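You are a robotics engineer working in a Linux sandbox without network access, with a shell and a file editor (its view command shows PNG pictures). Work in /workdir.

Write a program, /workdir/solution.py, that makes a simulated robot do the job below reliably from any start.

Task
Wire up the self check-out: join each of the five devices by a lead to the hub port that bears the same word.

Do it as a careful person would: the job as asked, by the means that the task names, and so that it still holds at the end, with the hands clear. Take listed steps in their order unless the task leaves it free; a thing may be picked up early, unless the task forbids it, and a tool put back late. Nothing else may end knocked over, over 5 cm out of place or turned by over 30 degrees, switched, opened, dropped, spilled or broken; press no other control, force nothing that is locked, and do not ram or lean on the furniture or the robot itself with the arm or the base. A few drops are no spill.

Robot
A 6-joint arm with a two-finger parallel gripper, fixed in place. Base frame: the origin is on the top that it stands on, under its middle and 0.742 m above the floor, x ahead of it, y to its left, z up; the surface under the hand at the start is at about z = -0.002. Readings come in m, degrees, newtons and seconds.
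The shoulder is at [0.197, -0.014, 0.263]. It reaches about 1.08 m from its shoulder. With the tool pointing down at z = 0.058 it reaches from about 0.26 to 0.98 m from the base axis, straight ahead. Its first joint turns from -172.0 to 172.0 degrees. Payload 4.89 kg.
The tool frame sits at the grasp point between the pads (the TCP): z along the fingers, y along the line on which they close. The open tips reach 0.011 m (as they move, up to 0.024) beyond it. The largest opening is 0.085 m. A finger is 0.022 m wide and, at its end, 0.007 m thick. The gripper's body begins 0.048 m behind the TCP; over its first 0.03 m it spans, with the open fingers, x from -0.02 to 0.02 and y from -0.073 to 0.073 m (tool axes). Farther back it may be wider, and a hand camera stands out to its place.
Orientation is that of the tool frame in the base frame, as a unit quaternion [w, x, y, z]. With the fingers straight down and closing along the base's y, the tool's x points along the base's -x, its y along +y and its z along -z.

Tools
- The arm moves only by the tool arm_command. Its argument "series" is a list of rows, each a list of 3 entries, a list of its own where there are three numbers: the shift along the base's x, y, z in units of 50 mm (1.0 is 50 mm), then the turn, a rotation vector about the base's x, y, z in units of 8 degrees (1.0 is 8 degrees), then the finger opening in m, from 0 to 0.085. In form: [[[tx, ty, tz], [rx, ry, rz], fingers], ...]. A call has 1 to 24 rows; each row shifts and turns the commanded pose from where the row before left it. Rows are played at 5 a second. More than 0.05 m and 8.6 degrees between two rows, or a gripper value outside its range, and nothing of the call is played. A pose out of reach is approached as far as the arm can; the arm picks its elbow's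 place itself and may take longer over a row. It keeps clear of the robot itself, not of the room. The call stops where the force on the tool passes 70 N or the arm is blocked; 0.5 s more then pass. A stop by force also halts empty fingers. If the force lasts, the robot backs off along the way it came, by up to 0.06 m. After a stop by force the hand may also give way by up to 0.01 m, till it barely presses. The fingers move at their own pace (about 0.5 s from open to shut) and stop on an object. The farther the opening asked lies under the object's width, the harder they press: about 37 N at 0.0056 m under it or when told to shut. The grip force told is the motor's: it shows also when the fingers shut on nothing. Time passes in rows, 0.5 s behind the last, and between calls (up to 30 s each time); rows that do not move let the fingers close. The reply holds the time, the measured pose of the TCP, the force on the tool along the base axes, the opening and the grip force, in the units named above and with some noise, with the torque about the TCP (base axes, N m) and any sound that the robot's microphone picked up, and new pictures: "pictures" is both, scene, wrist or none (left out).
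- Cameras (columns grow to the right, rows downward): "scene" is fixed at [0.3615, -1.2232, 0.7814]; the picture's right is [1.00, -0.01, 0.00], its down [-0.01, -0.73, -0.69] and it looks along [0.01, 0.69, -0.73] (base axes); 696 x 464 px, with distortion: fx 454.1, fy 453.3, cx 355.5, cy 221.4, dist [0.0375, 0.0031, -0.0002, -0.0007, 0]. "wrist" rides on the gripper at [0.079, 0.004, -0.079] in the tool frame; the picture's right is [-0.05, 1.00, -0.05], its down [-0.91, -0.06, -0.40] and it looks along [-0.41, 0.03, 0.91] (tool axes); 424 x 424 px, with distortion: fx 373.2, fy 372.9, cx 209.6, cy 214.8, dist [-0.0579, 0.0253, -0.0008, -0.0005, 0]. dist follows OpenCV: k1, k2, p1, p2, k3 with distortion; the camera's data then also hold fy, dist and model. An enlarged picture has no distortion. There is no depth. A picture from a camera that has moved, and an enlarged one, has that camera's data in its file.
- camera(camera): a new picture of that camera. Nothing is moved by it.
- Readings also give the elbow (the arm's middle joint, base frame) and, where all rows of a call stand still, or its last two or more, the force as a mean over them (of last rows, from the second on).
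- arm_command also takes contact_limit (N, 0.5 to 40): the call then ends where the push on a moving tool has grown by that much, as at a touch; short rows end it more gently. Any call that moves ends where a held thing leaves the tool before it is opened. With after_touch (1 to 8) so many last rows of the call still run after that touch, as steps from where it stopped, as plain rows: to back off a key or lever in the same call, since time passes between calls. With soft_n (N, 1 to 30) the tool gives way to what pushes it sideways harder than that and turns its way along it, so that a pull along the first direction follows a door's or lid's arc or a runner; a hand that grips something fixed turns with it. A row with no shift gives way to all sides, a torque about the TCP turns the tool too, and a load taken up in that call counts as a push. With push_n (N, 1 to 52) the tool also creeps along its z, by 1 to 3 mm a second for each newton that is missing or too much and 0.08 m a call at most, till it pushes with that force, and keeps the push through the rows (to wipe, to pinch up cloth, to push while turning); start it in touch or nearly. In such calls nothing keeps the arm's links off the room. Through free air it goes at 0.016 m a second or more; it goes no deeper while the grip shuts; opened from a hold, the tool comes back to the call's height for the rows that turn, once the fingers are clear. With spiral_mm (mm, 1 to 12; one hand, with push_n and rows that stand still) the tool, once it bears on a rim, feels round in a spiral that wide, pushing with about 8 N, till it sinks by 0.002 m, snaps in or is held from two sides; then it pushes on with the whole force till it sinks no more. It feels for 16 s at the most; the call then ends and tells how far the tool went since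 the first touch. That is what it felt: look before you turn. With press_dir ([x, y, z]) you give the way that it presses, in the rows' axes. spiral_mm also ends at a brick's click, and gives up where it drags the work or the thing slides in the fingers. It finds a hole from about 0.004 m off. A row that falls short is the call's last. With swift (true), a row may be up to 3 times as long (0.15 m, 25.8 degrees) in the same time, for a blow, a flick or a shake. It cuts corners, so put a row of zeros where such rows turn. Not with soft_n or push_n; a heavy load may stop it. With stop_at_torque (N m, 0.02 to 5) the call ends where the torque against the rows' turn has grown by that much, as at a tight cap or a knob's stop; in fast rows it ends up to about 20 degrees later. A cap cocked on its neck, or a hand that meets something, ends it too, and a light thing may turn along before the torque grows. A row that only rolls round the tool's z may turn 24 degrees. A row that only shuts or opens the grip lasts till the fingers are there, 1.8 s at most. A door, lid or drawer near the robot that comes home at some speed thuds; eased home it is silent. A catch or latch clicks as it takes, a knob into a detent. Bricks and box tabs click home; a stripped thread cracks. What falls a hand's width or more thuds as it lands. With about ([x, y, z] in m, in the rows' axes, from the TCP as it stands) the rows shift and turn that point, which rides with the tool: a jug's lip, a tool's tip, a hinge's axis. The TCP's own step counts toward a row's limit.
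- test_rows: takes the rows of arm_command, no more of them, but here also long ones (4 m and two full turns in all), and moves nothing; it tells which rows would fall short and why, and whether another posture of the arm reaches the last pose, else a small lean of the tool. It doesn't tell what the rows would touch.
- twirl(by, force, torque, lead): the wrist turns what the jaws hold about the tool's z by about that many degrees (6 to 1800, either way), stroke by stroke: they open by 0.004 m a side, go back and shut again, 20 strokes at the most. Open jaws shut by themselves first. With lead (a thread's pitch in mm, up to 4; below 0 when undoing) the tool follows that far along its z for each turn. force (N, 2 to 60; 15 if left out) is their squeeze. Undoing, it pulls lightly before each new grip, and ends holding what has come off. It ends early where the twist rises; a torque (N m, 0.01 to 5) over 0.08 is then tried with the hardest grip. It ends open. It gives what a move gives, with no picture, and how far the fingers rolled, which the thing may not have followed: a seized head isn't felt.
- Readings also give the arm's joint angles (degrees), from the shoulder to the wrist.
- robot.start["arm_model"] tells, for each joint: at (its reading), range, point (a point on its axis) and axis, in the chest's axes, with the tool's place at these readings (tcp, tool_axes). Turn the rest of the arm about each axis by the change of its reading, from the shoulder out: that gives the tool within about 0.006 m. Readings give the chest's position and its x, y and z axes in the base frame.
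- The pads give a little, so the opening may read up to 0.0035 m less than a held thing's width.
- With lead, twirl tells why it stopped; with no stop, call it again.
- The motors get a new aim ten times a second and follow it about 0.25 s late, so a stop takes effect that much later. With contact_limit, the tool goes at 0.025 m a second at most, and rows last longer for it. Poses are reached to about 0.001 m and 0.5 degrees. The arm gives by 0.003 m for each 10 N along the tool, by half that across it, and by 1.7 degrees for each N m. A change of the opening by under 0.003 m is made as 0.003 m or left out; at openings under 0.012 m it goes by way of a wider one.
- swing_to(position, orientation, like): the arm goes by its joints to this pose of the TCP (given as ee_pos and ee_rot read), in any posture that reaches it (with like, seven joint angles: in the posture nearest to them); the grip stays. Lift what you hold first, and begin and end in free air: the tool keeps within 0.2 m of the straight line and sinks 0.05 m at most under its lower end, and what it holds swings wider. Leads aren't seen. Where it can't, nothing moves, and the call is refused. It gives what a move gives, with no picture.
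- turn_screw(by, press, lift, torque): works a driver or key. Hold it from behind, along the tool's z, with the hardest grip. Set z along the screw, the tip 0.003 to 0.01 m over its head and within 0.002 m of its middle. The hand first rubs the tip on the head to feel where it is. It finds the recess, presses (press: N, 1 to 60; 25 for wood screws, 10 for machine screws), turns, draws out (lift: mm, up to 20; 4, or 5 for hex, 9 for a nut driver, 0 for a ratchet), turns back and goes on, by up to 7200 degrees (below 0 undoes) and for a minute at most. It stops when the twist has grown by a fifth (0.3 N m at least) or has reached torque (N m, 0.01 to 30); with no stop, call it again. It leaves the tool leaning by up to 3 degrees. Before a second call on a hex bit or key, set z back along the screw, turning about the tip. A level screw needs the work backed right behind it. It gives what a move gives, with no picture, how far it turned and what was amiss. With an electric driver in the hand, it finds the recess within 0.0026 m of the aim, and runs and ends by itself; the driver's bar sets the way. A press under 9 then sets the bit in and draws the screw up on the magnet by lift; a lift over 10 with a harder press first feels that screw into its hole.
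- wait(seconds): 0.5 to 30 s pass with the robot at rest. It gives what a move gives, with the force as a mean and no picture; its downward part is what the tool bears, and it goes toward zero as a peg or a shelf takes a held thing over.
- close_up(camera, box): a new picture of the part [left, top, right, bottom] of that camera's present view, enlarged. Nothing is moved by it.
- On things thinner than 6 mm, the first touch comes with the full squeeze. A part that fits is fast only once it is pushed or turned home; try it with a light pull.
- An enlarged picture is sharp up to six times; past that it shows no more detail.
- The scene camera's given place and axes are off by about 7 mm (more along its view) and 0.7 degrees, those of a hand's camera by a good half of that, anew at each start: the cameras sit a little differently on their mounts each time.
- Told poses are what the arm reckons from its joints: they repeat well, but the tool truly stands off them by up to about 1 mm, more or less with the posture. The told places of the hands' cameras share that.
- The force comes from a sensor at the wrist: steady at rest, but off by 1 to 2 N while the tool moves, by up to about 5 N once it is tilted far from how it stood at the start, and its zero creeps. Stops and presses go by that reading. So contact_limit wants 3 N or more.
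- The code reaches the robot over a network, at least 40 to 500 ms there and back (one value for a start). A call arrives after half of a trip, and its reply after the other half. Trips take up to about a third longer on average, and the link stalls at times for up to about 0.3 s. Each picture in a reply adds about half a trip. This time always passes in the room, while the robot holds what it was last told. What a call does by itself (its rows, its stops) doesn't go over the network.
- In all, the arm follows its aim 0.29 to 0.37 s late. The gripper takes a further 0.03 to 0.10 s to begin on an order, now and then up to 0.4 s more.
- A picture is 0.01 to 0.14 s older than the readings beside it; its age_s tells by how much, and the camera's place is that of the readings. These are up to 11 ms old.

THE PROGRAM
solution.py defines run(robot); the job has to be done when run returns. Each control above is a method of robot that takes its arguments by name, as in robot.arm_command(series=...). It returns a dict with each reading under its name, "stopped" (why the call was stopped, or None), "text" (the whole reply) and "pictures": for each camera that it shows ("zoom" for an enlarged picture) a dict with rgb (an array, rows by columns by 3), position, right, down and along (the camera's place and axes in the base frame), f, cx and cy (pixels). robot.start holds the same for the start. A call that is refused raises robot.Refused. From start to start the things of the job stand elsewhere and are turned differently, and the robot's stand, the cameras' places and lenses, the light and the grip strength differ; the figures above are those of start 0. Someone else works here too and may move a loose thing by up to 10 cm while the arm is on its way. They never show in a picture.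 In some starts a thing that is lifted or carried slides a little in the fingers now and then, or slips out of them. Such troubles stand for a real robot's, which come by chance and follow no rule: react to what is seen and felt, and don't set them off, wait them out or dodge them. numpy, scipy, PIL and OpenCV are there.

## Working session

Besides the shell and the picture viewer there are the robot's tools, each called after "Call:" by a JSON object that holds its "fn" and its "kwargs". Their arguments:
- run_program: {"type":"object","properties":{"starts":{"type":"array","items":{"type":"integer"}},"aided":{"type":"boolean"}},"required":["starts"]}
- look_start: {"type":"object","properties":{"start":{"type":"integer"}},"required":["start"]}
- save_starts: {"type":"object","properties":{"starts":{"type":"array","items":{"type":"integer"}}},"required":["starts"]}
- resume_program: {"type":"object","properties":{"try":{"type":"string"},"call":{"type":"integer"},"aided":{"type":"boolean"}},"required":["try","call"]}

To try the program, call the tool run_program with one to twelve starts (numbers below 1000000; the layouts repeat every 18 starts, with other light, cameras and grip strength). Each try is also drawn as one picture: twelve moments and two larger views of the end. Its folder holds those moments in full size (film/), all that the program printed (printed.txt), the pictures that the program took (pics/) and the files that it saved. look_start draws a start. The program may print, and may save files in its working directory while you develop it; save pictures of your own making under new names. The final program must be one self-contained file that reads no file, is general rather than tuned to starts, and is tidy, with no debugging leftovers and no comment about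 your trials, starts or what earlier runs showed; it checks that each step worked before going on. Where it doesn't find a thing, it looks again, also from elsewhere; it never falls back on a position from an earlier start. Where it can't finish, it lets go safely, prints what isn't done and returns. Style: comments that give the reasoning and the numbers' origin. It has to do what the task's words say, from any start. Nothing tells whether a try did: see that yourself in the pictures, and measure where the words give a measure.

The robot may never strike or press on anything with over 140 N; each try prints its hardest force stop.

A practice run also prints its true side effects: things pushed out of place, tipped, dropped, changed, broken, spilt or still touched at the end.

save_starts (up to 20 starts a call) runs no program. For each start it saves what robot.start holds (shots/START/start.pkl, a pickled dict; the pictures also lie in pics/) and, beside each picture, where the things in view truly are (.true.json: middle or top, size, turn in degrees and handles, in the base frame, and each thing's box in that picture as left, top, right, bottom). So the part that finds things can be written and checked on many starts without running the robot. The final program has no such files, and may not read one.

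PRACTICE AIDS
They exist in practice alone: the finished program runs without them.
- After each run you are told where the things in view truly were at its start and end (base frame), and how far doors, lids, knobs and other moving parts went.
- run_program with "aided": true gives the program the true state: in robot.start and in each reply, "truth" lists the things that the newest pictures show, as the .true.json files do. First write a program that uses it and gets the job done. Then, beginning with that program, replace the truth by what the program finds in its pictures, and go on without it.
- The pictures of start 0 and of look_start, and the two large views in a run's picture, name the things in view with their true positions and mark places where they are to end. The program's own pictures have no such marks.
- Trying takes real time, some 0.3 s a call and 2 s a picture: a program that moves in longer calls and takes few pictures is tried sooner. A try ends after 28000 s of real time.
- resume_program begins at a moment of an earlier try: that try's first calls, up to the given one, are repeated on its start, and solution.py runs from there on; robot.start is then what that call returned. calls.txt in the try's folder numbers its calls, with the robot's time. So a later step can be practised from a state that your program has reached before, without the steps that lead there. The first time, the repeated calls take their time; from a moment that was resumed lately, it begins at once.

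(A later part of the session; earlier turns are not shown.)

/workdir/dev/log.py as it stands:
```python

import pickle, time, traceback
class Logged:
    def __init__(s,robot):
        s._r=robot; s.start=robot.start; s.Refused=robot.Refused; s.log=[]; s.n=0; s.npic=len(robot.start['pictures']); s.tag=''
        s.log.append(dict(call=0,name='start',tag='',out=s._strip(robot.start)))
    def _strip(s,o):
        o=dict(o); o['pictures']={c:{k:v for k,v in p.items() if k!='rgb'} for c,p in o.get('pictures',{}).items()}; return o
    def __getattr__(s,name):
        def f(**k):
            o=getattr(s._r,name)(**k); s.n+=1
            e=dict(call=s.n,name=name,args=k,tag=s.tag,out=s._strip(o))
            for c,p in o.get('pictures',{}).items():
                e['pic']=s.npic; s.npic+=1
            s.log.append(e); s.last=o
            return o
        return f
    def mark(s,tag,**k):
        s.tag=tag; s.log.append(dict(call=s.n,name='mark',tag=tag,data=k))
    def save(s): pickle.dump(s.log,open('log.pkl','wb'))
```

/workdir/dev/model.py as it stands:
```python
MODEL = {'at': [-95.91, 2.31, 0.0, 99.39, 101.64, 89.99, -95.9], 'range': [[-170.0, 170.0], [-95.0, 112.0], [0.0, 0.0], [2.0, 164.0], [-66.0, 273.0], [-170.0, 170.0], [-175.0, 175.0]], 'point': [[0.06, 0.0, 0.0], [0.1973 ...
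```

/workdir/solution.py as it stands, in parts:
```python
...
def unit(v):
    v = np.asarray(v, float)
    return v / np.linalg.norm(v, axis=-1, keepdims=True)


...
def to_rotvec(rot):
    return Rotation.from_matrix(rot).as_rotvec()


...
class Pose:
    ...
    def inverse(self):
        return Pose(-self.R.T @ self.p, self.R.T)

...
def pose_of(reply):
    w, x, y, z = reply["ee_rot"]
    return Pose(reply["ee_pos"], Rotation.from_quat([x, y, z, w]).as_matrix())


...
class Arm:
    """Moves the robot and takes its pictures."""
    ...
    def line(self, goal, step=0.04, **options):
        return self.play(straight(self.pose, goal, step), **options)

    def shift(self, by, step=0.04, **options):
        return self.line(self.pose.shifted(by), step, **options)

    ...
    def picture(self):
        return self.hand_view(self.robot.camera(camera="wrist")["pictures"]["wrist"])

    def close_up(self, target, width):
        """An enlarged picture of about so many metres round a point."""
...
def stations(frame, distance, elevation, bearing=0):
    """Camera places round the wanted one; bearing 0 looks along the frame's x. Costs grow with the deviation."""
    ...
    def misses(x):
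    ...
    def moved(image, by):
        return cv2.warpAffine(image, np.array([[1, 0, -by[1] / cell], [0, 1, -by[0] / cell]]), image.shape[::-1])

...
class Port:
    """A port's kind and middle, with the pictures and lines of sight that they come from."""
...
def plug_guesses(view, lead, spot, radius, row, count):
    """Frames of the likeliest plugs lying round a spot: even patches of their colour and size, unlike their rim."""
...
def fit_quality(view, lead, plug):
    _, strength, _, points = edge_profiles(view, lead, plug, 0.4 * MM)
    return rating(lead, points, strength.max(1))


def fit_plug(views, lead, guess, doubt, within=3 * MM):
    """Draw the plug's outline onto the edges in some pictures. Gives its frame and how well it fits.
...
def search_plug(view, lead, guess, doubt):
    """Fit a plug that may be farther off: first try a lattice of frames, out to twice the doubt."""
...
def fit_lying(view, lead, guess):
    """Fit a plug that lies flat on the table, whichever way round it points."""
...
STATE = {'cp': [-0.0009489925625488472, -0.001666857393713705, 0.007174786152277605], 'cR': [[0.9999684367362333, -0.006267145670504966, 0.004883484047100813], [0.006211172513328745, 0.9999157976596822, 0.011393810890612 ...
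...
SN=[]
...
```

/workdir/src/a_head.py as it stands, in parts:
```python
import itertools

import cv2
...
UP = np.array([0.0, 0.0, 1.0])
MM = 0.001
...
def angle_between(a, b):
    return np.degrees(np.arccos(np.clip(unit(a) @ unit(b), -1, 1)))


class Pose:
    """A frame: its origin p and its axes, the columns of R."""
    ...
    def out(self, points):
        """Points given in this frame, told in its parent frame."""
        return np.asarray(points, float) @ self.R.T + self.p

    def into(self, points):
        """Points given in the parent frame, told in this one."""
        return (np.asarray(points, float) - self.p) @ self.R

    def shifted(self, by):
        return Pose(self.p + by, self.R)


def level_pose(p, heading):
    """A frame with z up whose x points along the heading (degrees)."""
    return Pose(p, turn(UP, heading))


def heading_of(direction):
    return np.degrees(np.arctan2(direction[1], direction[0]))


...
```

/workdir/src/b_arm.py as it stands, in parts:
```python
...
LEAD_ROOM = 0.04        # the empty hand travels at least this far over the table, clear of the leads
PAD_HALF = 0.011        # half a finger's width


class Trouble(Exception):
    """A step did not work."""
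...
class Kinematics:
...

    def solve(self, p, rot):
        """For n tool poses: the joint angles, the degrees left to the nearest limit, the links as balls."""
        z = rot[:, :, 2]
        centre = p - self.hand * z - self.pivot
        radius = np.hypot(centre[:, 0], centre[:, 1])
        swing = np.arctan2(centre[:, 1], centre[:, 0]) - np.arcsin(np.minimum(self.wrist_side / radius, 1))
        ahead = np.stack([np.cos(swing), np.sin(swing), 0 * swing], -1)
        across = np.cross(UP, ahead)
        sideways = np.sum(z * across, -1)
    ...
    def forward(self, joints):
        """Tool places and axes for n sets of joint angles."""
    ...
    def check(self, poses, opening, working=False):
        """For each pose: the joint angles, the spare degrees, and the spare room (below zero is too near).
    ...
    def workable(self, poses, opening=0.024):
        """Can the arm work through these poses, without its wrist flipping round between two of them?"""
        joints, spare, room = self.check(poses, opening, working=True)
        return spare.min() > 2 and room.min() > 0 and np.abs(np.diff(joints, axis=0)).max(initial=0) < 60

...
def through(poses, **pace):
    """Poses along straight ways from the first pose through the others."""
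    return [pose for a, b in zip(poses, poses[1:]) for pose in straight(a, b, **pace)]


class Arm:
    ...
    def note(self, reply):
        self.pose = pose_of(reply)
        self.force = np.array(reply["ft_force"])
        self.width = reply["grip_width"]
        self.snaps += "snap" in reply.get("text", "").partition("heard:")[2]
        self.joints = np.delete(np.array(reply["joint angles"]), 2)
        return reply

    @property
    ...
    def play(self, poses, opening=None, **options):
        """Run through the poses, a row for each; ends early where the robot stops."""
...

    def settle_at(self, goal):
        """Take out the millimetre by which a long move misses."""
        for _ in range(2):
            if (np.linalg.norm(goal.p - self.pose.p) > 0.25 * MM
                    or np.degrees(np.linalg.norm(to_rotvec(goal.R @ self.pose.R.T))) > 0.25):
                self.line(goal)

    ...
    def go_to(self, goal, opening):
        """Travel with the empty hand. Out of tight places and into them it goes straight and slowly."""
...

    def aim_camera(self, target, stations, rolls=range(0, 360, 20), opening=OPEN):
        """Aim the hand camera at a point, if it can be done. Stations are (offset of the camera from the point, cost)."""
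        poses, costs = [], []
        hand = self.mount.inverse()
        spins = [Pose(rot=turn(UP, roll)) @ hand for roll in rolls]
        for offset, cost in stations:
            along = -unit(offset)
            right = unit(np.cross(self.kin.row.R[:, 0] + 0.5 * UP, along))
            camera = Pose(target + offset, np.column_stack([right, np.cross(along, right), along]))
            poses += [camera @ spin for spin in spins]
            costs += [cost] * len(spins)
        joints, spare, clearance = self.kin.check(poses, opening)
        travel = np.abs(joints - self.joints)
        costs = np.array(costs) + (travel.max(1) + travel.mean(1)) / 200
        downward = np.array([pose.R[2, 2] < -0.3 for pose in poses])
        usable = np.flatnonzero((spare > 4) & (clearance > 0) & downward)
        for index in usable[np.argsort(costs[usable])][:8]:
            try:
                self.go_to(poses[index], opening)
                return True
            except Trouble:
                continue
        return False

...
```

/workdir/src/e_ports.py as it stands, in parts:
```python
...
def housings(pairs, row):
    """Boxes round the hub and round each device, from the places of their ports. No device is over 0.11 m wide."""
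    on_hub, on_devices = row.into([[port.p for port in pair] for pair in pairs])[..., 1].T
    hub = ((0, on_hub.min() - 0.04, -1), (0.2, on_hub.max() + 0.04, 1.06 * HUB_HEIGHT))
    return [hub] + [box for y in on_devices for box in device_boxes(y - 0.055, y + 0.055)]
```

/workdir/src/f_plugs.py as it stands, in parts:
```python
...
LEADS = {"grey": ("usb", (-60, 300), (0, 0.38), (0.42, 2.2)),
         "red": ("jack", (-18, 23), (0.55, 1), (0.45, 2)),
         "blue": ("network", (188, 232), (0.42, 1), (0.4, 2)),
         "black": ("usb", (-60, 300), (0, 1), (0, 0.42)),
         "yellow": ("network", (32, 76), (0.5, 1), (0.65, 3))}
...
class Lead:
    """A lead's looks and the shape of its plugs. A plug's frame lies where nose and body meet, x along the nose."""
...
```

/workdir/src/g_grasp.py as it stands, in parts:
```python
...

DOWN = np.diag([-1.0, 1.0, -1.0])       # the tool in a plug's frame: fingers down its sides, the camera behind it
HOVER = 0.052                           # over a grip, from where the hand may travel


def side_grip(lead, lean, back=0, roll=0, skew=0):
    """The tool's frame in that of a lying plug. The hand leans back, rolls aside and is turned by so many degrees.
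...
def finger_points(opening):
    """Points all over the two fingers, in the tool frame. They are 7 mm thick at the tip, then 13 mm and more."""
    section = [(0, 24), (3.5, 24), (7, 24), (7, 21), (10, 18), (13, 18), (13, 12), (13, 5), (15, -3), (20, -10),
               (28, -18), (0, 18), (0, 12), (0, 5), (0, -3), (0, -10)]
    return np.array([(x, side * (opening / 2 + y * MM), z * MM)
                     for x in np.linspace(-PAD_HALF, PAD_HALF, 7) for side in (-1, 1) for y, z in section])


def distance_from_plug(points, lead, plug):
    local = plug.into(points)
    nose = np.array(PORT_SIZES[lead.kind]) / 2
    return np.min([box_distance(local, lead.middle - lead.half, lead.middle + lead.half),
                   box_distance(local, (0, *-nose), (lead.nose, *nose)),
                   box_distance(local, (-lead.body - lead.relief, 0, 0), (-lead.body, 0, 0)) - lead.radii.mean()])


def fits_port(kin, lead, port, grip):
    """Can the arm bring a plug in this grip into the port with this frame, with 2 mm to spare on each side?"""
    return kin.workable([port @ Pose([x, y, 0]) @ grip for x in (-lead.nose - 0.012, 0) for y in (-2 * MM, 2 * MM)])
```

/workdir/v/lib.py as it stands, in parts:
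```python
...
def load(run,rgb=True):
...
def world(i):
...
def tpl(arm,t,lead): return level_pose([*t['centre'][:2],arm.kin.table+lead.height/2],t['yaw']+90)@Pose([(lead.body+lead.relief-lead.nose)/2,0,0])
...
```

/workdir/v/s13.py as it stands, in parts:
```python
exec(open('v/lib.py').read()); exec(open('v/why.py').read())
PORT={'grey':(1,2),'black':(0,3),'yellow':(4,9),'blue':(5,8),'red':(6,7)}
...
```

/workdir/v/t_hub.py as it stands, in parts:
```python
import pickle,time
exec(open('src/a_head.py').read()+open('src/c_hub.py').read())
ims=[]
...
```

View /workdir/runs/017_start9/film.png

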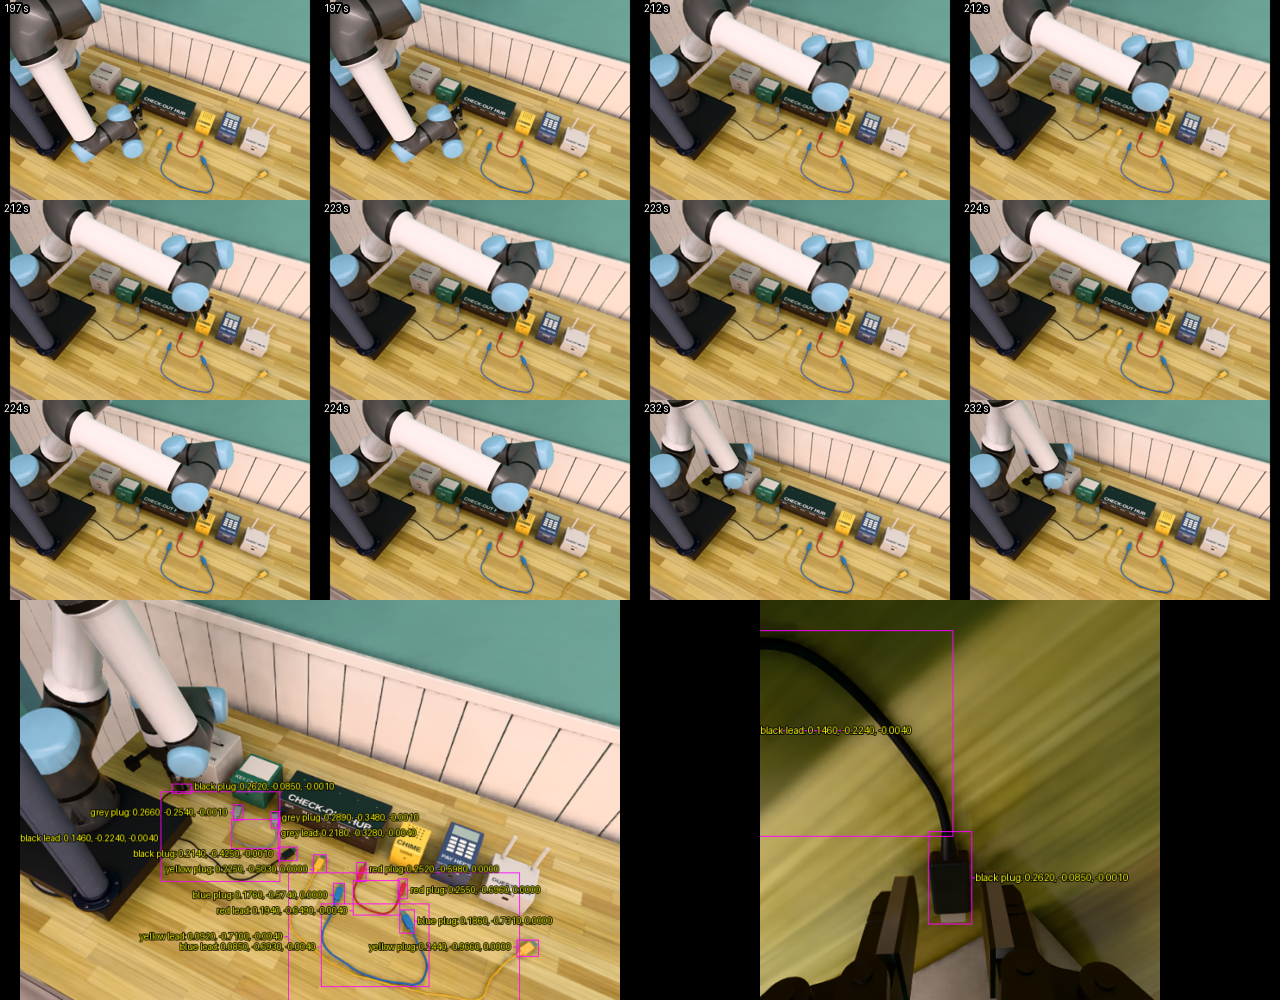

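```bash
cd /workdir; python3 - <<'E'
s=open('src/b_arm.py').read()
s=s.replace('''    def settle_at(self, goal):''','''    def resting_force(self):
        self.play([self.pose] * 2)
        return self.force

    def settle_at(self, goal):''')
s=s.replace('''    def aim_camera(self''','''    def set_posture(self, posture):
        """Turn the wrist over if need be, high over the table before the hub, at a pose that both postures reach."""
        self.kin.posture = np.sign(self.joints[4])
        if posture != self.kin.posture:
            swing = self.kin.check([self.kin.row @ Pose([-0.1, 0, 0.25], DOWN)], 0)[0][0, 0]
            pose = Pose(*(part[0] for part in self.kin.forward([[swing, 20, 105, 150, 90, -90]])))
            self.go_to(pose, self.opening)
            self.kin.posture = posture
            self.note(self.robot.swing_to(position=pose.p.tolist(),
                                          orientation=np.roll(Rotation.from_matrix(pose.R).as_quat(), 1).tolist(),
                                          like=np.insert(self.kin.check([pose], 0)[0][0], 2, 0).tolist()))
            if posture != self.kin.posture:
                raise Trouble("the wrist did not turn over")

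    def aim_camera(self''')
s=s.replace('''        self.joints = np.delete(np.array(reply["joint angles"]), 2)
''','''        self.joints = np.delete(np.array(reply["joint angles"]), 2)
        self.kin.posture = np.sign(self.joints[4])
''')
s=s.replace('''        self.kin.posture = np.sign(self.joints[4])
        if posture != self.kin.posture:
            swing''','''        if posture != self.kin.posture:
            swing''')
s=s.replace('''            self.kin.posture = posture
            self.note(''','''            joints = self.kin.in_posture(posture).check([pose], 0)[0][0]
            self.note(''').replace("np.insert(self.kin.check([pose], 0)[0][0], 2, 0)","np.insert(joints, 2, 0)")
s=s.replace('''    def solve(self, p, rot):''','''    def in_posture(self, posture):
        other = copy.copy(self)
        other.posture = posture
        return other

    def solve(self, p, rot):''')
s=s.replace('''PAD_HALF = 0.011        # half a finger's width
''','''PAD_HALF = 0.011        # half a finger's width
DOWN = np.diag([-1.0, 1.0, -1.0])       # the tool in a level frame: fingers down, closing along y, the camera behind
''')
open('src/b_arm.py','w').write(s)
s=open('src/a_head.py').read()
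s=s.replace('import itertools\n','import copy\nimport itertools\nfrom collections import namedtuple\n')
open('src/a_head.py','w').write(s)
s=open('src/g_grasp.py').read()
s=s.replace('''DOWN = np.diag([-1.0, 1.0, -1.0])       # the tool in a plug's frame: fingers down its sides, the camera behind it
HOVER = 0.052                           # over a grip, from where the hand may travel
''','''HOVER = 0.052           # the hand comes down on a plug from so high, and lifts it as far: over the plugs in the ports
STAND_OFF = 0.012       # a carried plug's nose keeps so far from the housings
''')
s=s.replace("(-lead.nose - 0.012, 0)","(-lead.nose - STAND_OFF, 0)")
s+='''

def carrying_way(row, lead, plug, goal, grip):
    """Tool poses that take a plug up, away from the housings, and across to over a goal."""
    def raised(frame, most_x):
        x, _, z = row.into(frame.p)
        return frame.shifted(row.R @ [min(0, most_x - x), 0, HOVER + lead.height / 2 - z])
    limit = -lead.nose - STAND_OFF
    return through([frame @ grip for frame in (plug, raised(plug, 0), raised(plug, limit), raised(goal, limit))],
                   step=0.02, degrees=5)


# Grips as (lean, back, roll, skew), the best first. A lean of 25 degrees keeps the hand well off the housings.
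SQUARE_GRIPS = sorted(itertools.product(range(0, 50, 5), (0, 3, 6, 10)), key=lambda g: abs(g[0] - 25) / 20 + g[1] / 8)
CORNER_GRIPS = sorted(itertools.product(range(0, 50, 5), (0, 3, 7), (-30, 30)), key=lambda g: abs(g[0] - 20) / 20 + g[1] / 8)
# Good enough to lay a plug down elsewhere. From 26 mm back the pads pinch the strain relief, which takes more skew.
ROUGH_GRIPS = sorted(((lean, back, roll, skew + flip) for lean, back, roll, skew, flip in itertools.product(
    range(-40, 45, 5), (-6, 0, 12, 26), (0, -8, 8, -15, 15), (0, -15, 15, -40, 40), (0, 180))
    if (roll == 0 if back == 26 else abs(skew) < 20)),
    key=lambda g: abs(g[0]) / 50 + abs(g[1]) / 20 + abs(g[2]) / 9 + abs((g[3] + 90) % 180 - 90) / 25 + (g[3] > 90))

Plan = namedtuple("Plan", "cost end posture grip opening resting_place")


class End:
    """One end of a lead: its port, where its plug was last seen lying, and how the arm can get it in.

    A port too near for the outward wrist is served with the inward one. Where the arm reaches a port only with
    the hand rolled aside, the plug is first stood in the lead's port on the hub, to be taken anew from there.
    """

    def __init__(self, kin, lead, port, hub_port):
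        self.lead, self.port, self.first_port = lead, port, port
        self.name = f"the {lead.name} lead at {'the hub' if port is hub_port else 'its device'}"
        self.plug, self.seated, self.tries, self.regrip = None, False, 0, None
        for self.posture in (1, -1):
            self.grips = self.fitting_grips(kin.in_posture(self.posture))
            if self.grips:
                return
        self.posture, self.first_port = 1, hub_port
        for grip in itertools.starmap(corner_grip, CORNER_GRIPS):
            if fits_port(kin, lead, port, grip) and fits_port(kin, lead, hub_port, grip):
                self.regrip, self.grips = grip, self.fitting_grips(kin)
                return

    def fitting_grips(self, kin):
        grips = (side_grip(self.lead, *choice) for choice in SQUARE_GRIPS)
        return [grip for grip in grips if fits_port(kin, self.lead, self.first_port, grip)]

    def would_cover(self, plug):
        """Would this end, once in its port, hang over a lying plug and keep the fingers from it?"""
        x, y, _ = self.port.into(plug.out([(0, 0, 0), (-0.03, 0, 0)])).T
        return np.any((x > -0.06) & (np.abs(y) < 0.03))


class Planner:
    """Chooses the end to go on with, and how to take its plug."""

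    def __init__(self, kin, ends):
        self.kin, self.ends = kin, ends

    def room_around(self, end, points):
        """How far points keep from the other plugs, be they lying or in their ports."""
        others = [other for other in self.ends if other is not end and (other.seated or other.plug)]
        return min((distance_from_plug(points, other.lead, other.plug or other.port) for other in others), default=1)

    def opening_for(self, kin, end, plug, grip):
        """The widest opening, 8 mm over the plug's width at most, with which the hand can come down on it."""
        way = [(plug @ grip).shifted(z * UP) for z in np.linspace(0, HOVER, 3)]
        if kin.workable(way, end.lead.width + 3 * MM):
            for more, spare in ((8, 1.5), (5, 0.5), (3, 0)):
                opening = end.lead.width + more * MM
                fingers = np.vstack([pose.out(finger_points(opening)) for pose in way])
                if self.room_around(end, fingers) > spare * MM and kin.workable(way, opening):
                    return opening
        return None

    def straight_in(self, end, plug):
        """The plan that brings a plug from where it lies into its port, if there is one."""
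        kin = self.kin.in_posture(end.posture)
        for grip in end.grips:
            opening = self.opening_for(kin, end, plug, grip)
            if opening and kin.workable(carrying_way(kin.row, end.lead, plug, end.first_port, grip)):
                cost = 1 - (opening - end.lead.width) / (8 * MM) - 4 * (end.regrip is not None)
                return Plan(cost, end, end.posture, grip, opening, None)
        return None

    def resting_places(self, end):
        """Free places from which a plug can be brought straight in, the nearest first."""
        row, lead = self.kin.row, end.lead
        places = [row @ level_pose([x, row.into(end.plug.p)[1] + y, lead.height / 2], heading) for x, y, heading in
                  itertools.product((-0.04, -0.07, -0.1, -0.13), np.arange(-0.24, 0.25, 0.02), (0, -25, 25))]
        places.sort(key=lambda place: np.linalg.norm(place.p - end.plug.p) + np.linalg.norm(place.p - end.port.p) / 2
                    + angle_between(place.R[:, 0], end.plug.R[:, 0] + 2 * row.R[:, 0]) / 1000)
        for place in places:
            if (self.room_around(end, place.out(np.outer(np.linspace(-0.05, 0.01, 7), (1, 0, 0)))) > 0.028
                    and not any(other.would_cover(place) for other in self.ends if other is not end)
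                    and all(self.straight_in(end, place @ level_pose([-0.004, y, 0], twist))
                            for y, twist in itertools.product((-0.008, 0.008), (-6, 6)))):
                yield place

    def laying_aside(self, end):
        """The plan that lays an awkward plug down at a better place, if there is one."""
        places = list(itertools.islice(self.resting_places(end), 25))
        for posture, choice in itertools.product((1, -1), ROUGH_GRIPS):
            kin, grip = self.kin.in_posture(posture), side_grip(end.lead, *choice)
            opening = self.opening_for(kin, end, end.plug, grip)
            for place in places if opening else ():
                if kin.workable(carrying_way(kin.row, end.lead, end.plug, place, grip) + [place @ grip], opening):
                    return Plan(0, end, posture, grip, opening, place)
        return None

    def choose(self):
        """The next plan. Ends that go by way of the hub come first, while the ports beside theirs are empty.

        No plug goes in over one that still lies there.
        """
        lying = [end for end in self.ends if end.plug and end.grips and end.tries < MOST_TRIES]
        beneath = {end: [other for other in lying if other is not end and end.would_cover(other.plug)] for end in lying}
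        plans = {end: self.straight_in(end, end.plug) for end in lying}
        options = [(plans[end].cost + end.tries, plans[end]) for end in lying if plans[end] and not beneath[end]]
        for end in lying:
            if not plans[end]:
                options.append((3 - 7 * (end.regrip is not None) + end.tries, end))
            elif beneath[end]:
                options += [(5 + other.tries, other) for other in beneath[end]] + [(20, plans[end])]
        for _, option in sorted(options, key=lambda pair: pair[0]):
            plan = option if isinstance(option, Plan) else self.laying_aside(option)
            if plan:
                return plan
        return None
'''
s=s.replace('''STAND_OFF = 0.012 ''','''MOST_TRIES = 8          # at one plug
STAND_OFF = 0.012 ''')
open('src/g_grasp.py','w').write(s)
E
cat > v/s14.py <<'E'
exec(open('v/lib.py').read())
from multiprocessing import Pool
PORT={'grey':(1,2),'black':(0,3),'yellow':(4,9),'blue':(5,8),'red':(6,7)}
def gname(lead,G):
    for c in SQUARE_GRIPS+ROUGH_GRIPS:
        g=side_grip(lead,*c)
        if np.allclose(g.p,G.p) and np.allclose(g.R,G.R): return c
def one(i):
    L,arm,ports,sc,T=world(i); row=arm.kin.row; kin=arm.kin; ends=[]; t0=time.time()
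    for n in LEADS:
        lead=Lead(n,sc); P=sorted([tpl(arm,t,lead) for t in T if t['name'].startswith(n)],key=lambda P:-row.into(P.p)[1])
        hub=[ports[k][1] for k in PORT[n] if 2<=k<=6][0]
        for p,k in zip(P,PORT[n]):
            e=End(kin,lead,ports[k][1],hub); e.plug=p; e.k=k; ends.append(e)
    pl=Planner(kin,ends); out='%d: '%i; worst=0
    while True:
        t=time.time(); plan=pl.choose(); worst=max(worst,time.time()-t)
        if not plan: break
        e=plan.end; c=gname(e.lead,plan.grip); more=round((plan.opening-e.lead.width)*1000)
        out+='%d'%e.k+('i' if plan.posture<0 else '')+('' if c==(25,0) else str(c).replace(' ',''))+('' if more==8 else 'o%d'%more)
        if plan.resting_place: e.plug=plan.resting_place; e.tries+=0.5; out+='->%s%d '%((e.port.into(e.plug.p)[:2]*1000).round(),heading_of(row.R.T@e.plug.R[:,0]))
        else: e.plug=None; e.seated=True; out+='F ' if e.regrip else ' '
    return out+' LEFT %s t %.1f/%.1f'%([e.k for e in ends if not e.seated],worst,time.time()-t0)
with Pool(2) as p:
    for o in p.map(one,range(18)): print(o)
E
export OMP_NUM_THREADS=1 OPENBLAS_NUM_THREADS=1; python3 v/s14.py
```

```text
0: 9(35,0,0,-15)->[-100.  -18.]-24 9F 6 7 1 2 5 8 0(10,0) 4 3  LEFT [] t 2.8/3.4
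1: 1 6 7 5 8 0(10,0) 3 2 4(10,0) 9(0,0,-8,0)->[-100.  -22.]-25 9(30,0)  LEFT [] t 0.8/1.4
2: 1 2 6 7 5 8(20,0) 0(40,0) 3 4 9(-5,0,0,0)->[-100.   88.]0 9(15,0)  LEFT [] t 0.7/1.2
3: 9(-5,0,0,0)->[-99.  52.]0 9(5,0)F 1 2 6 7 5 8 0 3 4  LEFT [] t 1.8/2.3
4: 0F 6 7 1 2 3 5 4 8(20,0,-15,-15)o5->[-41.  20.]25 8 9(-10,0,0,15)->[-130.   30.]-25 9  LEFT [] t 1.0/2.6
5: 1 6 7 3 2 5o5 4 8(0,0)->[-101.  -30.]0 8(20,0) 0(0,0,8,15)->[-40.   7.]0 0 9(-10,0,0,0)->[-70.   2.]0 9(15,0)  LEFT [] t 1.1/4.8
6: 9(20,0)F 1 2 0 3 6 5 8 7 4  LEFT [] t 0.0/0.5
7: 1 2 6 7 8 3 4 5 9(0,10) 0(10,0,15,0)->[-40.  45.]25 0(40,0)  LEFT [] t 0.9/3.1
8: 9(40,0,0,-15)->[-40.  -4.]-24 9(30,0)F 8 1 2 6 7 0(0,10) 3 5o3 4  LEFT [] t 2.6/5.3
9: 5 8 4 9 1(20,0) 2(30,6) 6 7 3 0i(0,0)->[-40. -91.]25 0i(5,6)  LEFT [] t 2.0/2.5
10: 6 7 1 0 5 8 4 9(15,0) 3(40,12,-8,-15)o3->[-40.   2.]25 2 3  LEFT [] t 1.0/1.6
11: 1(15,0) 2 5 8 3 4 9(35,0) 6 7 0(-5,0,0,0)->[-70. -72.]-25 0(0,10)  LEFT [] t 0.6/1.5
12: 6 7 1(10,0) 2 5 8 3 4 9(30,0) 0(-25,0,8,0)->[-70. -39.]-25 0i(10,0)  LEFT [] t 1.8/2.8
13: 5 8 4 1 2 0 3 7 6(35,0,8,0)o3->[-40. -36.]-24 6 9(0,0,-8,0)->[-39.  23.]25 9i(5,3)  LEFT [] t 2.1/3.3
14: 9F 1 2 5 8 3 4 6 7 0(-30,0,0,0)->[-100.  -79.]25 0i(15,0)  LEFT [] t 1.1/1.6
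15: 9F 7 1 2(20,0) 5 6 8 4o3 3 0(-25,0,0,0)->[-100.  -68.]25 0i(20,0)  LEFT [] t 1.5/3.9
16: 6 7 1 2 5 8 0 3 4 9(15,0)  LEFT [] t 0.0/0.5
17: 1 0(40,0) 3 2 6 7 5 8(20,0) 4 9(-10,0,0,0)->[-99.  15.]-25 9(15,0)  LEFT [] t 0.9/1.4
```

```bash
cd /workdir; cat > src/h_handle.py <<'E'


# ---------------------------------------------------------------- handling a plug

PUSH_STEP = 1.5 * MM    # adds about 5 N where the plug does not move
STIFFNESS = 5000        # N/m: the arm gives by 2 mm for 10 N, about
# Where to try next, in mm sideways and upward, when the nose misses. A port draws it in from about 1.3 mm off.
PECKS = ((0, 0), (0, 1.8), (0, -1.8), (1.7, 0), (-1.7, 0), (1.7, 1.8), (-1.7, 1.8), (1.7, -1.8), (-1.7, -1.8),
         (0, 3.6), (0, -3.6), (3.2, 0), (-3.2, 0))


class Handling:
    """The moves with one plug. While it is held, grip is the tool's frame in the plug's."""

    def __init__(self, arm, lead):
        self.arm, self.lead = arm, lead
        self.grip = None

    @property
    def plug(self):
        return self.arm.pose @ self.grip.inverse()

    def view_of(self, plug):
        return self.arm.close_up(plug.out(self.lead.middle), 0.085)

    def move(self, poses):
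        """Move with the plug, but not against a pull of its cord."""
        for _ in range(3):
            stopped = self.arm.play(poses, contact_limit=7)["stopped"]
            if self.arm.width < 2 * MM:
                raise Trouble("the plug slipped out of the fingers")
            if not stopped:
                return
            poses = poses[np.argmin([np.linalg.norm(pose.out(-0.2 * UP) - self.arm.pose.out(-0.2 * UP)) for pose in poses]):]
        raise Trouble("something holds the plug back")

    def take(self, plug, grip, opening):
        """Grip a lying plug. It is looked at twice on the way down, since it may have been moved."""
        arm, lead = self.arm, self.lead
        arm.go_to((plug @ grip).shifted(HOVER * UP), opening)
        for height in (0.02, 0.012):
            plug, quality = search_plug(self.view_of(plug), lead, plug, (3, 2, 0, 0, 0, 5))
            if quality < 0.4:
                raise Trouble("the plug is not where it was")
            arm.line((plug @ grip).shifted(height * UP))
            arm.settle_at((plug @ grip).shifted(height * UP))
        if arm.line(plug @ grip, 0.003, contact_limit=4)["stopped"]:
            arm.shift(0.5 * MM * UP)
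        if arm.pose.p[2] - (plug @ grip).p[2] > 5 * MM:
            raise Trouble("a finger came down on something")
        arm.grip(0)
        if arm.width > lead.width + 2 * MM + lead.height * abs(grip.R[2, 1]):       # a cord beside it is caught too
            arm.grip(opening + 3 * MM)
            arm.settle_at((plug @ grip).shifted(4 * MM * UP))
            arm.grip(0)
        if arm.width < 2 * MM:
            raise Trouble("the fingers shut on nothing")
        self.grip = plug.inverse() @ arm.pose

    def carry(self, goal):
        self.move(carrying_way(self.arm.kin.row, self.lead, self.plug, goal, self.grip))

    def look_in_hand(self):
        """See how the plug sits now. Between the pads it can slide and pitch."""
        view = self.view_of(self.plug)
        plug, quality = fit_plug([view], self.lead, self.plug, (1.5, 0.5, 1, 0.1, 3, 0.5), 2 * MM)
        if quality < 0.3:
            raise Trouble("the plug sits askew in the fingers")
        self.grip = plug.inverse() @ self.arm.pose

    def push(self, port, as_far_as, zero):
        """Push in steps, giving way sideways, till the plug is so far in, or home, or stuck. Gives the last force."""
        arm, trail, snaps, past_snap = self.arm, [], self.arm.snaps, 0
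        force = np.zeros(3)
        while past_snap < 2 and len(trail) < 40:
            sideways = np.sign(force[1:]) * np.maximum(np.abs(force[1:]) - 1, 0) / STIFFNESS
            arm.shift(port.R @ [PUSH_STEP, *np.clip(sideways, -0.6 * MM, 0.6 * MM)])
            depth, force = port.into(self.plug.p)[0], (arm.force - zero) @ port.R
            past_snap += arm.snaps > snaps
            trail.append((depth, -force[0]))
            # A plug that goes in moves on as the push grows. One that stands on the housing does not.
            stuck = any(depth - earlier < 0.5 * MM and -force[0] - push > 7 for earlier, push in trail)
            if depth > as_far_as or -force[0] > 55 or stuck and depth < -self.lead.nose + 4 * MM:
                break
        return force

    def ease(self, port, zero):
        """Take the load off the hand, so that it does not spring when the fingers open."""
        for _ in range(5):
            force = (self.arm.force - zero) @ port.R
            if np.linalg.norm(force) < 2.5:
                return
            self.arm.shift(port.R @ force / STIFFNESS * 0.9)

    def insert(self, port, as_far_as):
        """Bring the carried plug before a port and push it in. Gives whether it was heard to snap home."""
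        arm, nose = self.arm, self.lead.nose
        self.carry(port)
        self.move([port @ Pose([-nose - 0.006, 0, 0]) @ self.grip] * 2)
        for count, (y, z) in enumerate(PECKS):
            if count % 3 == 0:
                self.look_in_hand()
            arm.settle_at(port @ Pose([-nose - 2 * MM, y * MM, z * MM]) @ self.grip)
            zero, snaps = arm.resting_force(), arm.snaps
            self.push(port, as_far_as, zero)
            entered = port.into(self.plug.p)[0] > -nose + 4 * MM
            self.ease(port, zero)
            if entered or arm.snaps > snaps:
                return arm.snaps > snaps
            arm.shift(-0.004 * port.R[:, 0])
        raise Trouble("the plug does not go into its port")

    def release(self):
        """Open the fingers and draw them off, upward and a little away from the housings."""
        self.arm.grip(self.lead.width + 0.01)
        self.grip = None
        away = self.arm.pose.shifted(0.015 * UP - 0.025 * self.arm.pose.R[:, 2])
        self.arm.line(away if self.arm.kin.workable([away]) else self.arm.pose.shifted(0.04 * UP), 0.015)

    def lay_down(self, place):
        self.carry(place)
        self.arm.line(place @ self.grip, 0.005, contact_limit=5)
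        self.release()

    def take_anew(self, port, grip):
        """Stand the plug half way in a port, which holds it, and draw it out again in another grip."""
        arm = self.arm
        self.insert(port, -0.45 * self.lead.nose)
        plug = port @ Pose([port.into(self.plug.p)[0], 0, 0])
        arm.grip(0.028)
        self.grip = None
        arm.line(plug @ grip)
        arm.settle_at(plug @ grip)
        arm.grip(0)
        self.grip = grip
        arm.line(port @ Pose([-self.lead.nose - STAND_OFF, 0, 0]) @ grip, 0.003)

    def give_up(self):
        """After a mishap: set down what the fingers may hold, and get them clear."""
        if self.grip and self.arm.width > 2 * MM:
            row = self.arm.kin.row
            x, _, z = row.into(self.plug.p)
            self.arm.shift(min(0, -self.lead.nose - STAND_OFF - x) * row.R[:, 0], 0.005, contact_limit=20)
            self.arm.shift((self.lead.height / 2 - z) * UP, 0.005, contact_limit=5)
        self.release()
E
cat > src/i_main.py <<'E'


# ---------------------------------------------------------------- the job

class Wiring:
    """Keeps track of the ten plugs and works till all are in their ports."""

    def __init__(self, arm, pairs):
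        self.arm, self.row = arm, arm.kin.row
        arm.kin.housings = housings(pairs, self.row)
        scale = np.ptp(self.row.into([on_hub.p for on_hub, _ in pairs])[:, 1]) / 0.192      # all sizes vary together
        pairs = sorted(pairs, key=lambda pair: np.linalg.norm(pair[0].p - pair[1].p))
        self.leads, self.ends = [Lead(name, scale) for name in LEADS], []
        for lead in self.leads:         # of two leads of a kind, the shorter gets the nearer device
            pair = next((pair for pair in pairs if pair[0].kind == lead.kind), None)
            if pair is None:
                raise Trouble(f"no ports fit the {lead.name} lead")
            pairs.remove(pair)
            frames = [Pose(port.p, self.row.R) for port in pair]
            self.ends += [End(arm.kin, lead, frame, frames[0]) for frame in frames]
        self.planner = Planner(arm.kin, self.ends)

    def plugs_in(self, view, lead, spot, radius):
        """The lying plugs of a lead that a picture shows, the plainest first. New ones are checked enlarged."""
        ends, found = [end for end in self.ends if end.lead is lead], []
        for guess in plug_guesses(view, lead, spot, radius, self.row, 4):
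            plug, quality = fit_lying(view, lead, guess)
            sight = unit(plug.out(lead.middle) - view.pose.p)
            if (quality < 0.55 or any(np.linalg.norm(plug.p - other.p) < 0.01 for _, other in found)
                    or any(np.linalg.norm(np.cross(end.port.out(lead.middle) - view.pose.p, sight)) < 0.015
                           for end in ends if end.seated)):
                continue
            if not any(end.plug and np.linalg.norm(end.plug.p - plug.p) < 2 * MM for end in ends):
                plug, enlarged = fit_lying(self.arm.close_up(plug.out(lead.middle), 0.088), lead, plug)
                if enlarged < 0.47:
                    continue
            found.append((quality, plug))
        return [plug for _, plug in sorted(found, key=lambda pair: -pair[0])]

    def look_at(self, spot, distance, elevation=85, bearing=0):
        """Look at a part of the table and bring what is known of the lying plugs up to date."""
        self.arm.set_posture(1)
        if not self.arm.aim_camera(spot, stations(self.row, distance, elevation, bearing)):
            return
        view = self.arm.picture()
        for lead in self.leads:
            ends = [end for end in self.ends if end.lead is lead and not end.seated]
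            if not ends:
                continue
            plugs = self.plugs_in(view, lead, spot, 0.6 * distance)
            plugs += [end.plug for end in ends if end.plug and np.linalg.norm(end.plug.p - spot) > 0.04
                      and all(np.linalg.norm(end.plug.p - plug.p) > 0.03 for plug in plugs)]
            plugs = plugs[:len(ends)]
            for end in ends:
                end.plug = None
            apart = [[np.sum((end.port.p - plug.p) ** 2) for plug in plugs] for end in ends]
            for a, b in zip(*optimize.linear_sum_assignment(apart)):
                ends[a].plug = plugs[b]

    def missing(self):
        return [end for end in self.ends if not (end.seated or end.plug) and end.tries < MOST_TRIES]

    def search(self):
        """Look for plugs whose place is not known: before their ports first, then all over, from several sides."""
        for end in self.missing():
            if not end.plug:
                self.look_at(self.row.out([-0.11, self.row.into(end.port.p)[1], 0]), 0.33)
        for ahead, distance, elevation, bearing in ((-0.14, 0.36, 85, 0), (-0.08, 0.25, 55, 0), (-0.25, 0.3, 70, 180),
                                                    (-0.12, 0.28, 55, 90), (-0.12, 0.28, 55, -90)):
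            for y in np.arange(-0.5, 0.51, 0.5 * distance):
                if any(abs(self.row.into(end.port.p)[1] - y) < 0.4 for end in self.missing()):
                    self.look_at(self.row.out([ahead, y, 0]), distance, elevation, bearing)

    def carry_out(self, plan):
        end, hand = plan.end, Handling(self.arm, plan.end.lead)
        end.tries += 1
        try:
            self.arm.set_posture(plan.posture)
            hand.take(end.plug, plan.grip, plan.opening)
            if plan.resting_place:
                hand.lay_down(plan.resting_place)
                end.plug = plan.resting_place
                return
            if end.regrip:
                hand.take_anew(end.first_port, end.regrip)
            if not hand.insert(end.port, 2 * MM):
                print(f"{end.name}: no snap was heard")
            hand.release()
            end.plug, end.seated = None, True
        except Trouble as trouble:
            print(f"{end.name}: {trouble}")
            hand.give_up()
            end.plug = None

    def step(self):
        """Get on with one plug. Gives False when there is nothing that can be done."""
        self.search()
        plan = self.planner.choose()
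        if plan:
            spot = plan.end.plug.out(plan.end.lead.middle)
            self.look_at(spot, 0.24)            # cords drag plugs about, so the plan is made anew from a fresh look
            plan = self.planner.choose()
            if plan and np.linalg.norm(plan.end.plug.p - spot) < 0.1:
                self.carry_out(plan)
            return True
        return False
E
cat > dev/t.py <<'E'

np.set_printoptions(suppress=True,linewidth=200,precision=1)
RB=[]; SN=[]; CUR={}
def wrap(cls,name,before=None,after=None):
    f=getattr(cls,name)
    def g(*a,**k):
        if before: before(*a,**k)
        r=f(*a,**k)
        if after: after(r,*a,**k)
        return r
    setattr(cls,name,g)
def pd(P): return None if P is None else (P.p.tolist(),P.R.tolist())
def dif(A,B): D=A.inverse()@B; return np.r_[D.p*1000,np.degrees(to_rotvec(D.R))]
def true_of(lead,P):
    T=[t for t in RB[0].last.get('truth',[]) if t['name']==lead.name+' plug']
    if not T: return ''
    c=P.out([(lead.nose-lead.body-lead.relief)/2,0,0]); t=min(T,key=lambda t:np.linalg.norm(t['centre']-c))
    return 'T %s y%.0f t%.0f'%(((t['centre']-c)@P.R*1000).round(1),(t['yaw']+90-heading_of(P.R[:,0])+180)%360-180,t['tilt'])
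def pidx(w,e): return sorted(w.ends,key=lambda e:-w.row.into(e.port.p)[1]).index(e)
def gname(lead,G):
    for c in SQUARE_GRIPS+ROUGH_GRIPS:
        g=side_grip(lead,*c)
        if np.allclose(g.p,G.p) and np.allclose(g.R,G.R): return c
def state(w):
    a=w.arm
    return dict(cp=a.correction.p.tolist(),cR=a.correction.R.tolist(),table=float(a.kin.table),hp=w.row.p.tolist(),hR=w.row.R.tolist(),
       ports=[(e.lead.kind,e.port.p.tolist()) for e in sorted(w.ends,key=lambda e:-w.row.into(e.port.p)[1])],ends=[(pd(e.plug),e.seated,e.tries) for e in w.ends])
wrap(Wiring,'step',lambda w:RB[0].mark('state',state=state(w)))
def _b(w,plan):
    e=plan.end; RB[0].mark('job',k=pidx(w,e),lead=e.lead.name)
    print('== [%d] %d %s'%(RB[0].n,pidx(w,e),e.lead.name),gname(e.lead,plan.grip),'o%.0f'%((plan.opening-e.lead.width)*1e3),'post',plan.posture,'at',dif(e.port,e.plug)[[0,1,5]].round(),'-> %s'%dif(e.port,plan.resting_place)[[0,1,5]].round() if plan.resting_place else 'FIX' if e.regrip else '')
wrap(Wiring,'carry_out',_b)
wrap(Wiring,'look_at',lambda w,spot,*a,**k:RB[0].mark('look',spot=spot,a=a,state=state(w)))
def _b(h,P): RB[0].mark('view',P=pd(P),lead=h.lead.name,held=h.grip is not None)
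def _a(v,h,P): CUR['v']=v; CUR['P']=P
wrap(Handling,'view_of',_b,_a)
def _a(r,h,plug,grip,opening): print('  took',dif(grip.inverse(),h.grip.inverse()),'w %.1f/%.1f'%(h.arm.width*1e3,h.lead.width*1e3),'gf',RB[0].last['grip_force'],'moved',dif(plug,h.plug)[[0,1,5]])
wrap(Handling,'take',None,_a)
def _a(r,h): print('  hand',dif(CUR['P'],h.plug),'q %.2f'%fit_quality(CUR['v'],h.lead,h.plug),'w %.1f'%(h.arm.width*1e3),true_of(h.lead,h.plug))
wrap(Handling,'look_in_hand',None,_a)
def _b(h,*a): CUR['n']=len(RB[0].log)
def _a(r,h,port,far,zero):
    s=''
    for e in RB[0].log[CUR['n']:]:
        if 'ee_pos' not in e.get('out',{}): continue
        o=e['out']; p=port.into((pose_of(o)@h.grip.inverse()).p)*1000; f=(o['ft_force']-zero)@port.R
        if f[0]<-1: s+=' %.1f:%.0f'%(p[0],-f[0])+('(%.0f,%.0f)'%tuple(f[1:]) if abs(f[1:]).max()>2 else '')+('*' if 'snap' in o['text'] else '')
    print('  push',s,'| yz',p[1:])
wrap(Handling,'push',_b,_a)
def resumed(robot):
    if 'arm_model' not in robot.start: robot.start['arm_model']=MODEL
    arm=Arm(robot); S=STATE
    arm.correction=Pose(S['cp'],S['cR']); arm.kin.table=S['table']; arm.kin.row=Pose(S['hp'],S['hR'])
    PP=[Port(k,np.array(p)) for k,p in S['ports']]
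    w=Wiring(arm,[(PP[a],PP[b]) for a,b in ((2,1),(3,0),(4,9),(5,8),(6,7))])
    for e,(p,s,t) in zip(w.ends,S.get('ends',[])): e.plug,e.seated,e.tries=p and Pose(*p),s,t
    return w
def run(robot):
    robot=Logged(robot); RB.append(robot)
    try:
        w=resumed(robot)
        for _ in range(25):
            if not w.step(): break
    except Exception: print(traceback.format_exc())
    robot.save()
E
cat > dev/mr.sh <<'E'
#!/bin/bash
cd /workdir; (cat src/*.py dev/log.py dev/model.py; python3 dev/state.py $1 $2; cat dev/t.py) > solution.py; python3 -c "import solution"
E
cat > dev/state.py <<'E'
import sys,pickle
L=pickle.load(open(f'/workdir/runs/{sys.argv[1]}/log.pkl','rb'))
S=[e for e in L if e['name']=='mark' and e['tag']=='state']
if len(sys.argv)>2: S=[e for e in S if e['call']<=int(sys.argv[2])]
print('state at call',S[-1]['call'],file=sys.stderr)
print('STATE =',S[-1]['data']['state'])
E
chmod +x dev/mr.sh; dev/mr.sh 010_start16
```

```text
state at call 100
```

Call:
{"fn": "resume_program", "kwargs": {"try": "010_start16", "call": 100, "aided": true}}

```text
start 16: the program ran to its end; ended at 1255 s after 764 calls; force stops 0; side effects: none; picture: runs/018_start16/film.png
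truly, at the start (base frame, m): grey lead middle [0.715, -0.233, -0.001]; grey plug middle [0.694, -0.315, 0.002], turned -152.0 degrees; grey plug middle [0.798, -0.267, 0.002], turned -149.0 degrees; black lead middle [0.731, -0.195, -0.001]; black plug middle [0.59, -0.35, 0.002], turned 178.0 degrees; black plug middle [0.935, -0.243, 0.002], turned -129.0 degrees; yellow lead middle [0.328, -0.208, -0.001]; yellow plug middle [0.574, -0.293, 0.003], turned -167.0 degrees; yellow plug middle [0.169, -0.375, 0.003], turned -137.0 degrees; blue lead middle [0.42, -0.238, -0.001]; blue plug middle [0.542, -0.33, 0.003], turned -174.0 degrees; blue plug middle [0.293, -0.355, 0.003], turned 163.0 degrees; red lead middle [0.328, -0.268, 0.001]; red plug middle [0.394, -0.265, 0.002], turned -131.0 degrees; red plug middle [0.371, -0.324, 0.002], turned -102.0 degrees
truly, at the end (base frame, m): grey lead middle [0.708, -0.313, 0.031]; grey plug middle [0.654, -0.383, 0.037], turned -176.0 degrees; grey plug middle [0.771, -0.374, 0.037], turned -175.0 degrees; black lead middle [0.729, -0.268, 0.02]; black plug middle [0.91, -0.363, 0.037], turned -175.0 degrees; black plug middle [0.605, -0.387, 0.037], turned -176.0 degrees; yellow lead middle [0.335, -0.264, 0.008]; yellow plug middle [0.557, -0.393, 0.037], turned -175.0 degrees; yellow plug middle [0.138, -0.425, 0.037], turned -176.0 degrees; blue lead middle [0.373, -0.31, 0.013]; blue plug middle [0.508, -0.397, 0.037], turned -175.0 degrees; blue plug middle [0.256, -0.416, 0.037], turned -176.0 degrees; red lead middle [0.401, -0.318, -0.001]; red plug middle [0.454, -0.374, 0.002], turned -175.0 degrees; red plug middle [0.358, -0.382, 0.002], turned -175.0 degrees
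.6 -0.4  0.  -0.1 -0.1] w 11.7/11.6 gf 43.8 moved [-0.2 -0.2 -0.3]
the red lead at its device: the plug sits askew in the fingers
== [461] 6 red (25, 0) o8 post 1 at [-28.  -2.   1.] 
  took [-0.3  0.6  0.2 -0.   0.4  0.1] w 11.7/11.6 gf 43.6 moved [ 0.2 -0.  -0.1]
the red lead at the hub: the plug sits askew in the fingers
== [488] 7 red (25, 0) o8 post 1 at [-26.   3.  -1.] 
  took [ 0.2 -0.3 -0.   0.2 -0.3  0.2] w 11.7/11.6 gf 43.4 moved [-0.  -0.2 -0.1]
the red lead at its device: the plug sits askew in the fingers
== [514] 6 red (25, 0) o8 post 1 at [-27.  -3.   1.] 
  took [-0.3  0.1 -0.5  0.1  0.3 -0. ] w 11.7/11.6 gf 44.3 moved [ 0.2 -0.2 -0.1]
the red lead at the hub: the plug sits askew in the fingers
== [538] 7 red (25, 0) o8 post 1 at [-27.   3.  -1.] 
  took [-0.4  0.1 -0.5  0.1 -0.1  0.1] w 11.7/11.6 gf 43.9 moved [ 0.2  0.  -0.1]
the red lead at its device: the plug sits askew in the fingers
== [563] 6 red (25, 0) o8 post 1 at [-28.  -2.   1.] 
  took [-0.2  0.2  0.4  0.1  0.1 -0.3] w 12.0/11.6 gf 43.5 moved [ 0.6 -0.1 -0. ]
the red lead at the hub: the plug sits askew in the fingers
== [590] 7 red (25, 0) o8 post 1 at [-26.   4.  -0.] 
  took [ 0.  -0.3  0.1 -0.   0.3 -0.2] w 11.7/11.6 gf 43.5 moved [-0.3 -0.2 -0.2]
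the red lead at its device: the plug sits askew in the fingers
== [615] 6 red (25, 0) o8 post 1 at [-29.  -2.   2.] 
  took [ 0.3  0.1 -0.4  0.3 -0.1 -0.2] w 11.7/11.6 gf 43.5 moved [ 0.  -0.2 -0.1]
the red lead at the hub: the plug sits askew in the fingers
== [642] 7 red (25, 0) o8 post 1 at [-26.   4.  -0.] 
  took [ 0.1  0.2 -0.2 -0.1 -0.2  0.2] w 11.7/11.6 gf 44.1 moved [ 0.2 -0.2 -0.2]
the red lead at its device: the plug sits askew in the fingers
== [669] 6 red (25, 0) o8 post 1 at [-27.  -3.   1.] 
  took [-0.7 -0.4 -0.6  0.4  0.1  0.3] w 11.7/11.6 gf 43.7 moved [ 0.3 -0.2 -0.1]
the red lead at the hub: the plug sits askew in the fingers
== [697] 7 red (25, 0) o8 post 1 at [-27.   3.  -2.] 
  took [ 0.1 -0.5 -0.7  0.2  0.2 -0.2] w 11.7/11.6 gf 43.9 moved [-0.1 -0.4 -0.3]
the red lead at its device: the plug sits askew in the fingers
== [722] 6 red (25, 0) o8 post 1 at [-28.  -2.   1.] 
  took [-0.2  0.4  0.  -0.   0.2 -0. ] w 11.7/11.6 gf 43.7 moved [ 0.6 -0.1 -0. ]
the red lead at the hub: the plug sits askew in the fingers
== [746] 7 red (25, 0) o8 post 1 at [-26.   4.  -0.] 
  took [-0.  -0.4 -0.4 -0.3 -0.1  0. ] w 11.7/11.6 gf 43.3 moved [-0.2 -0.1 -0.1]
the red lead at its device: the plug sits askew in the fingers
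```

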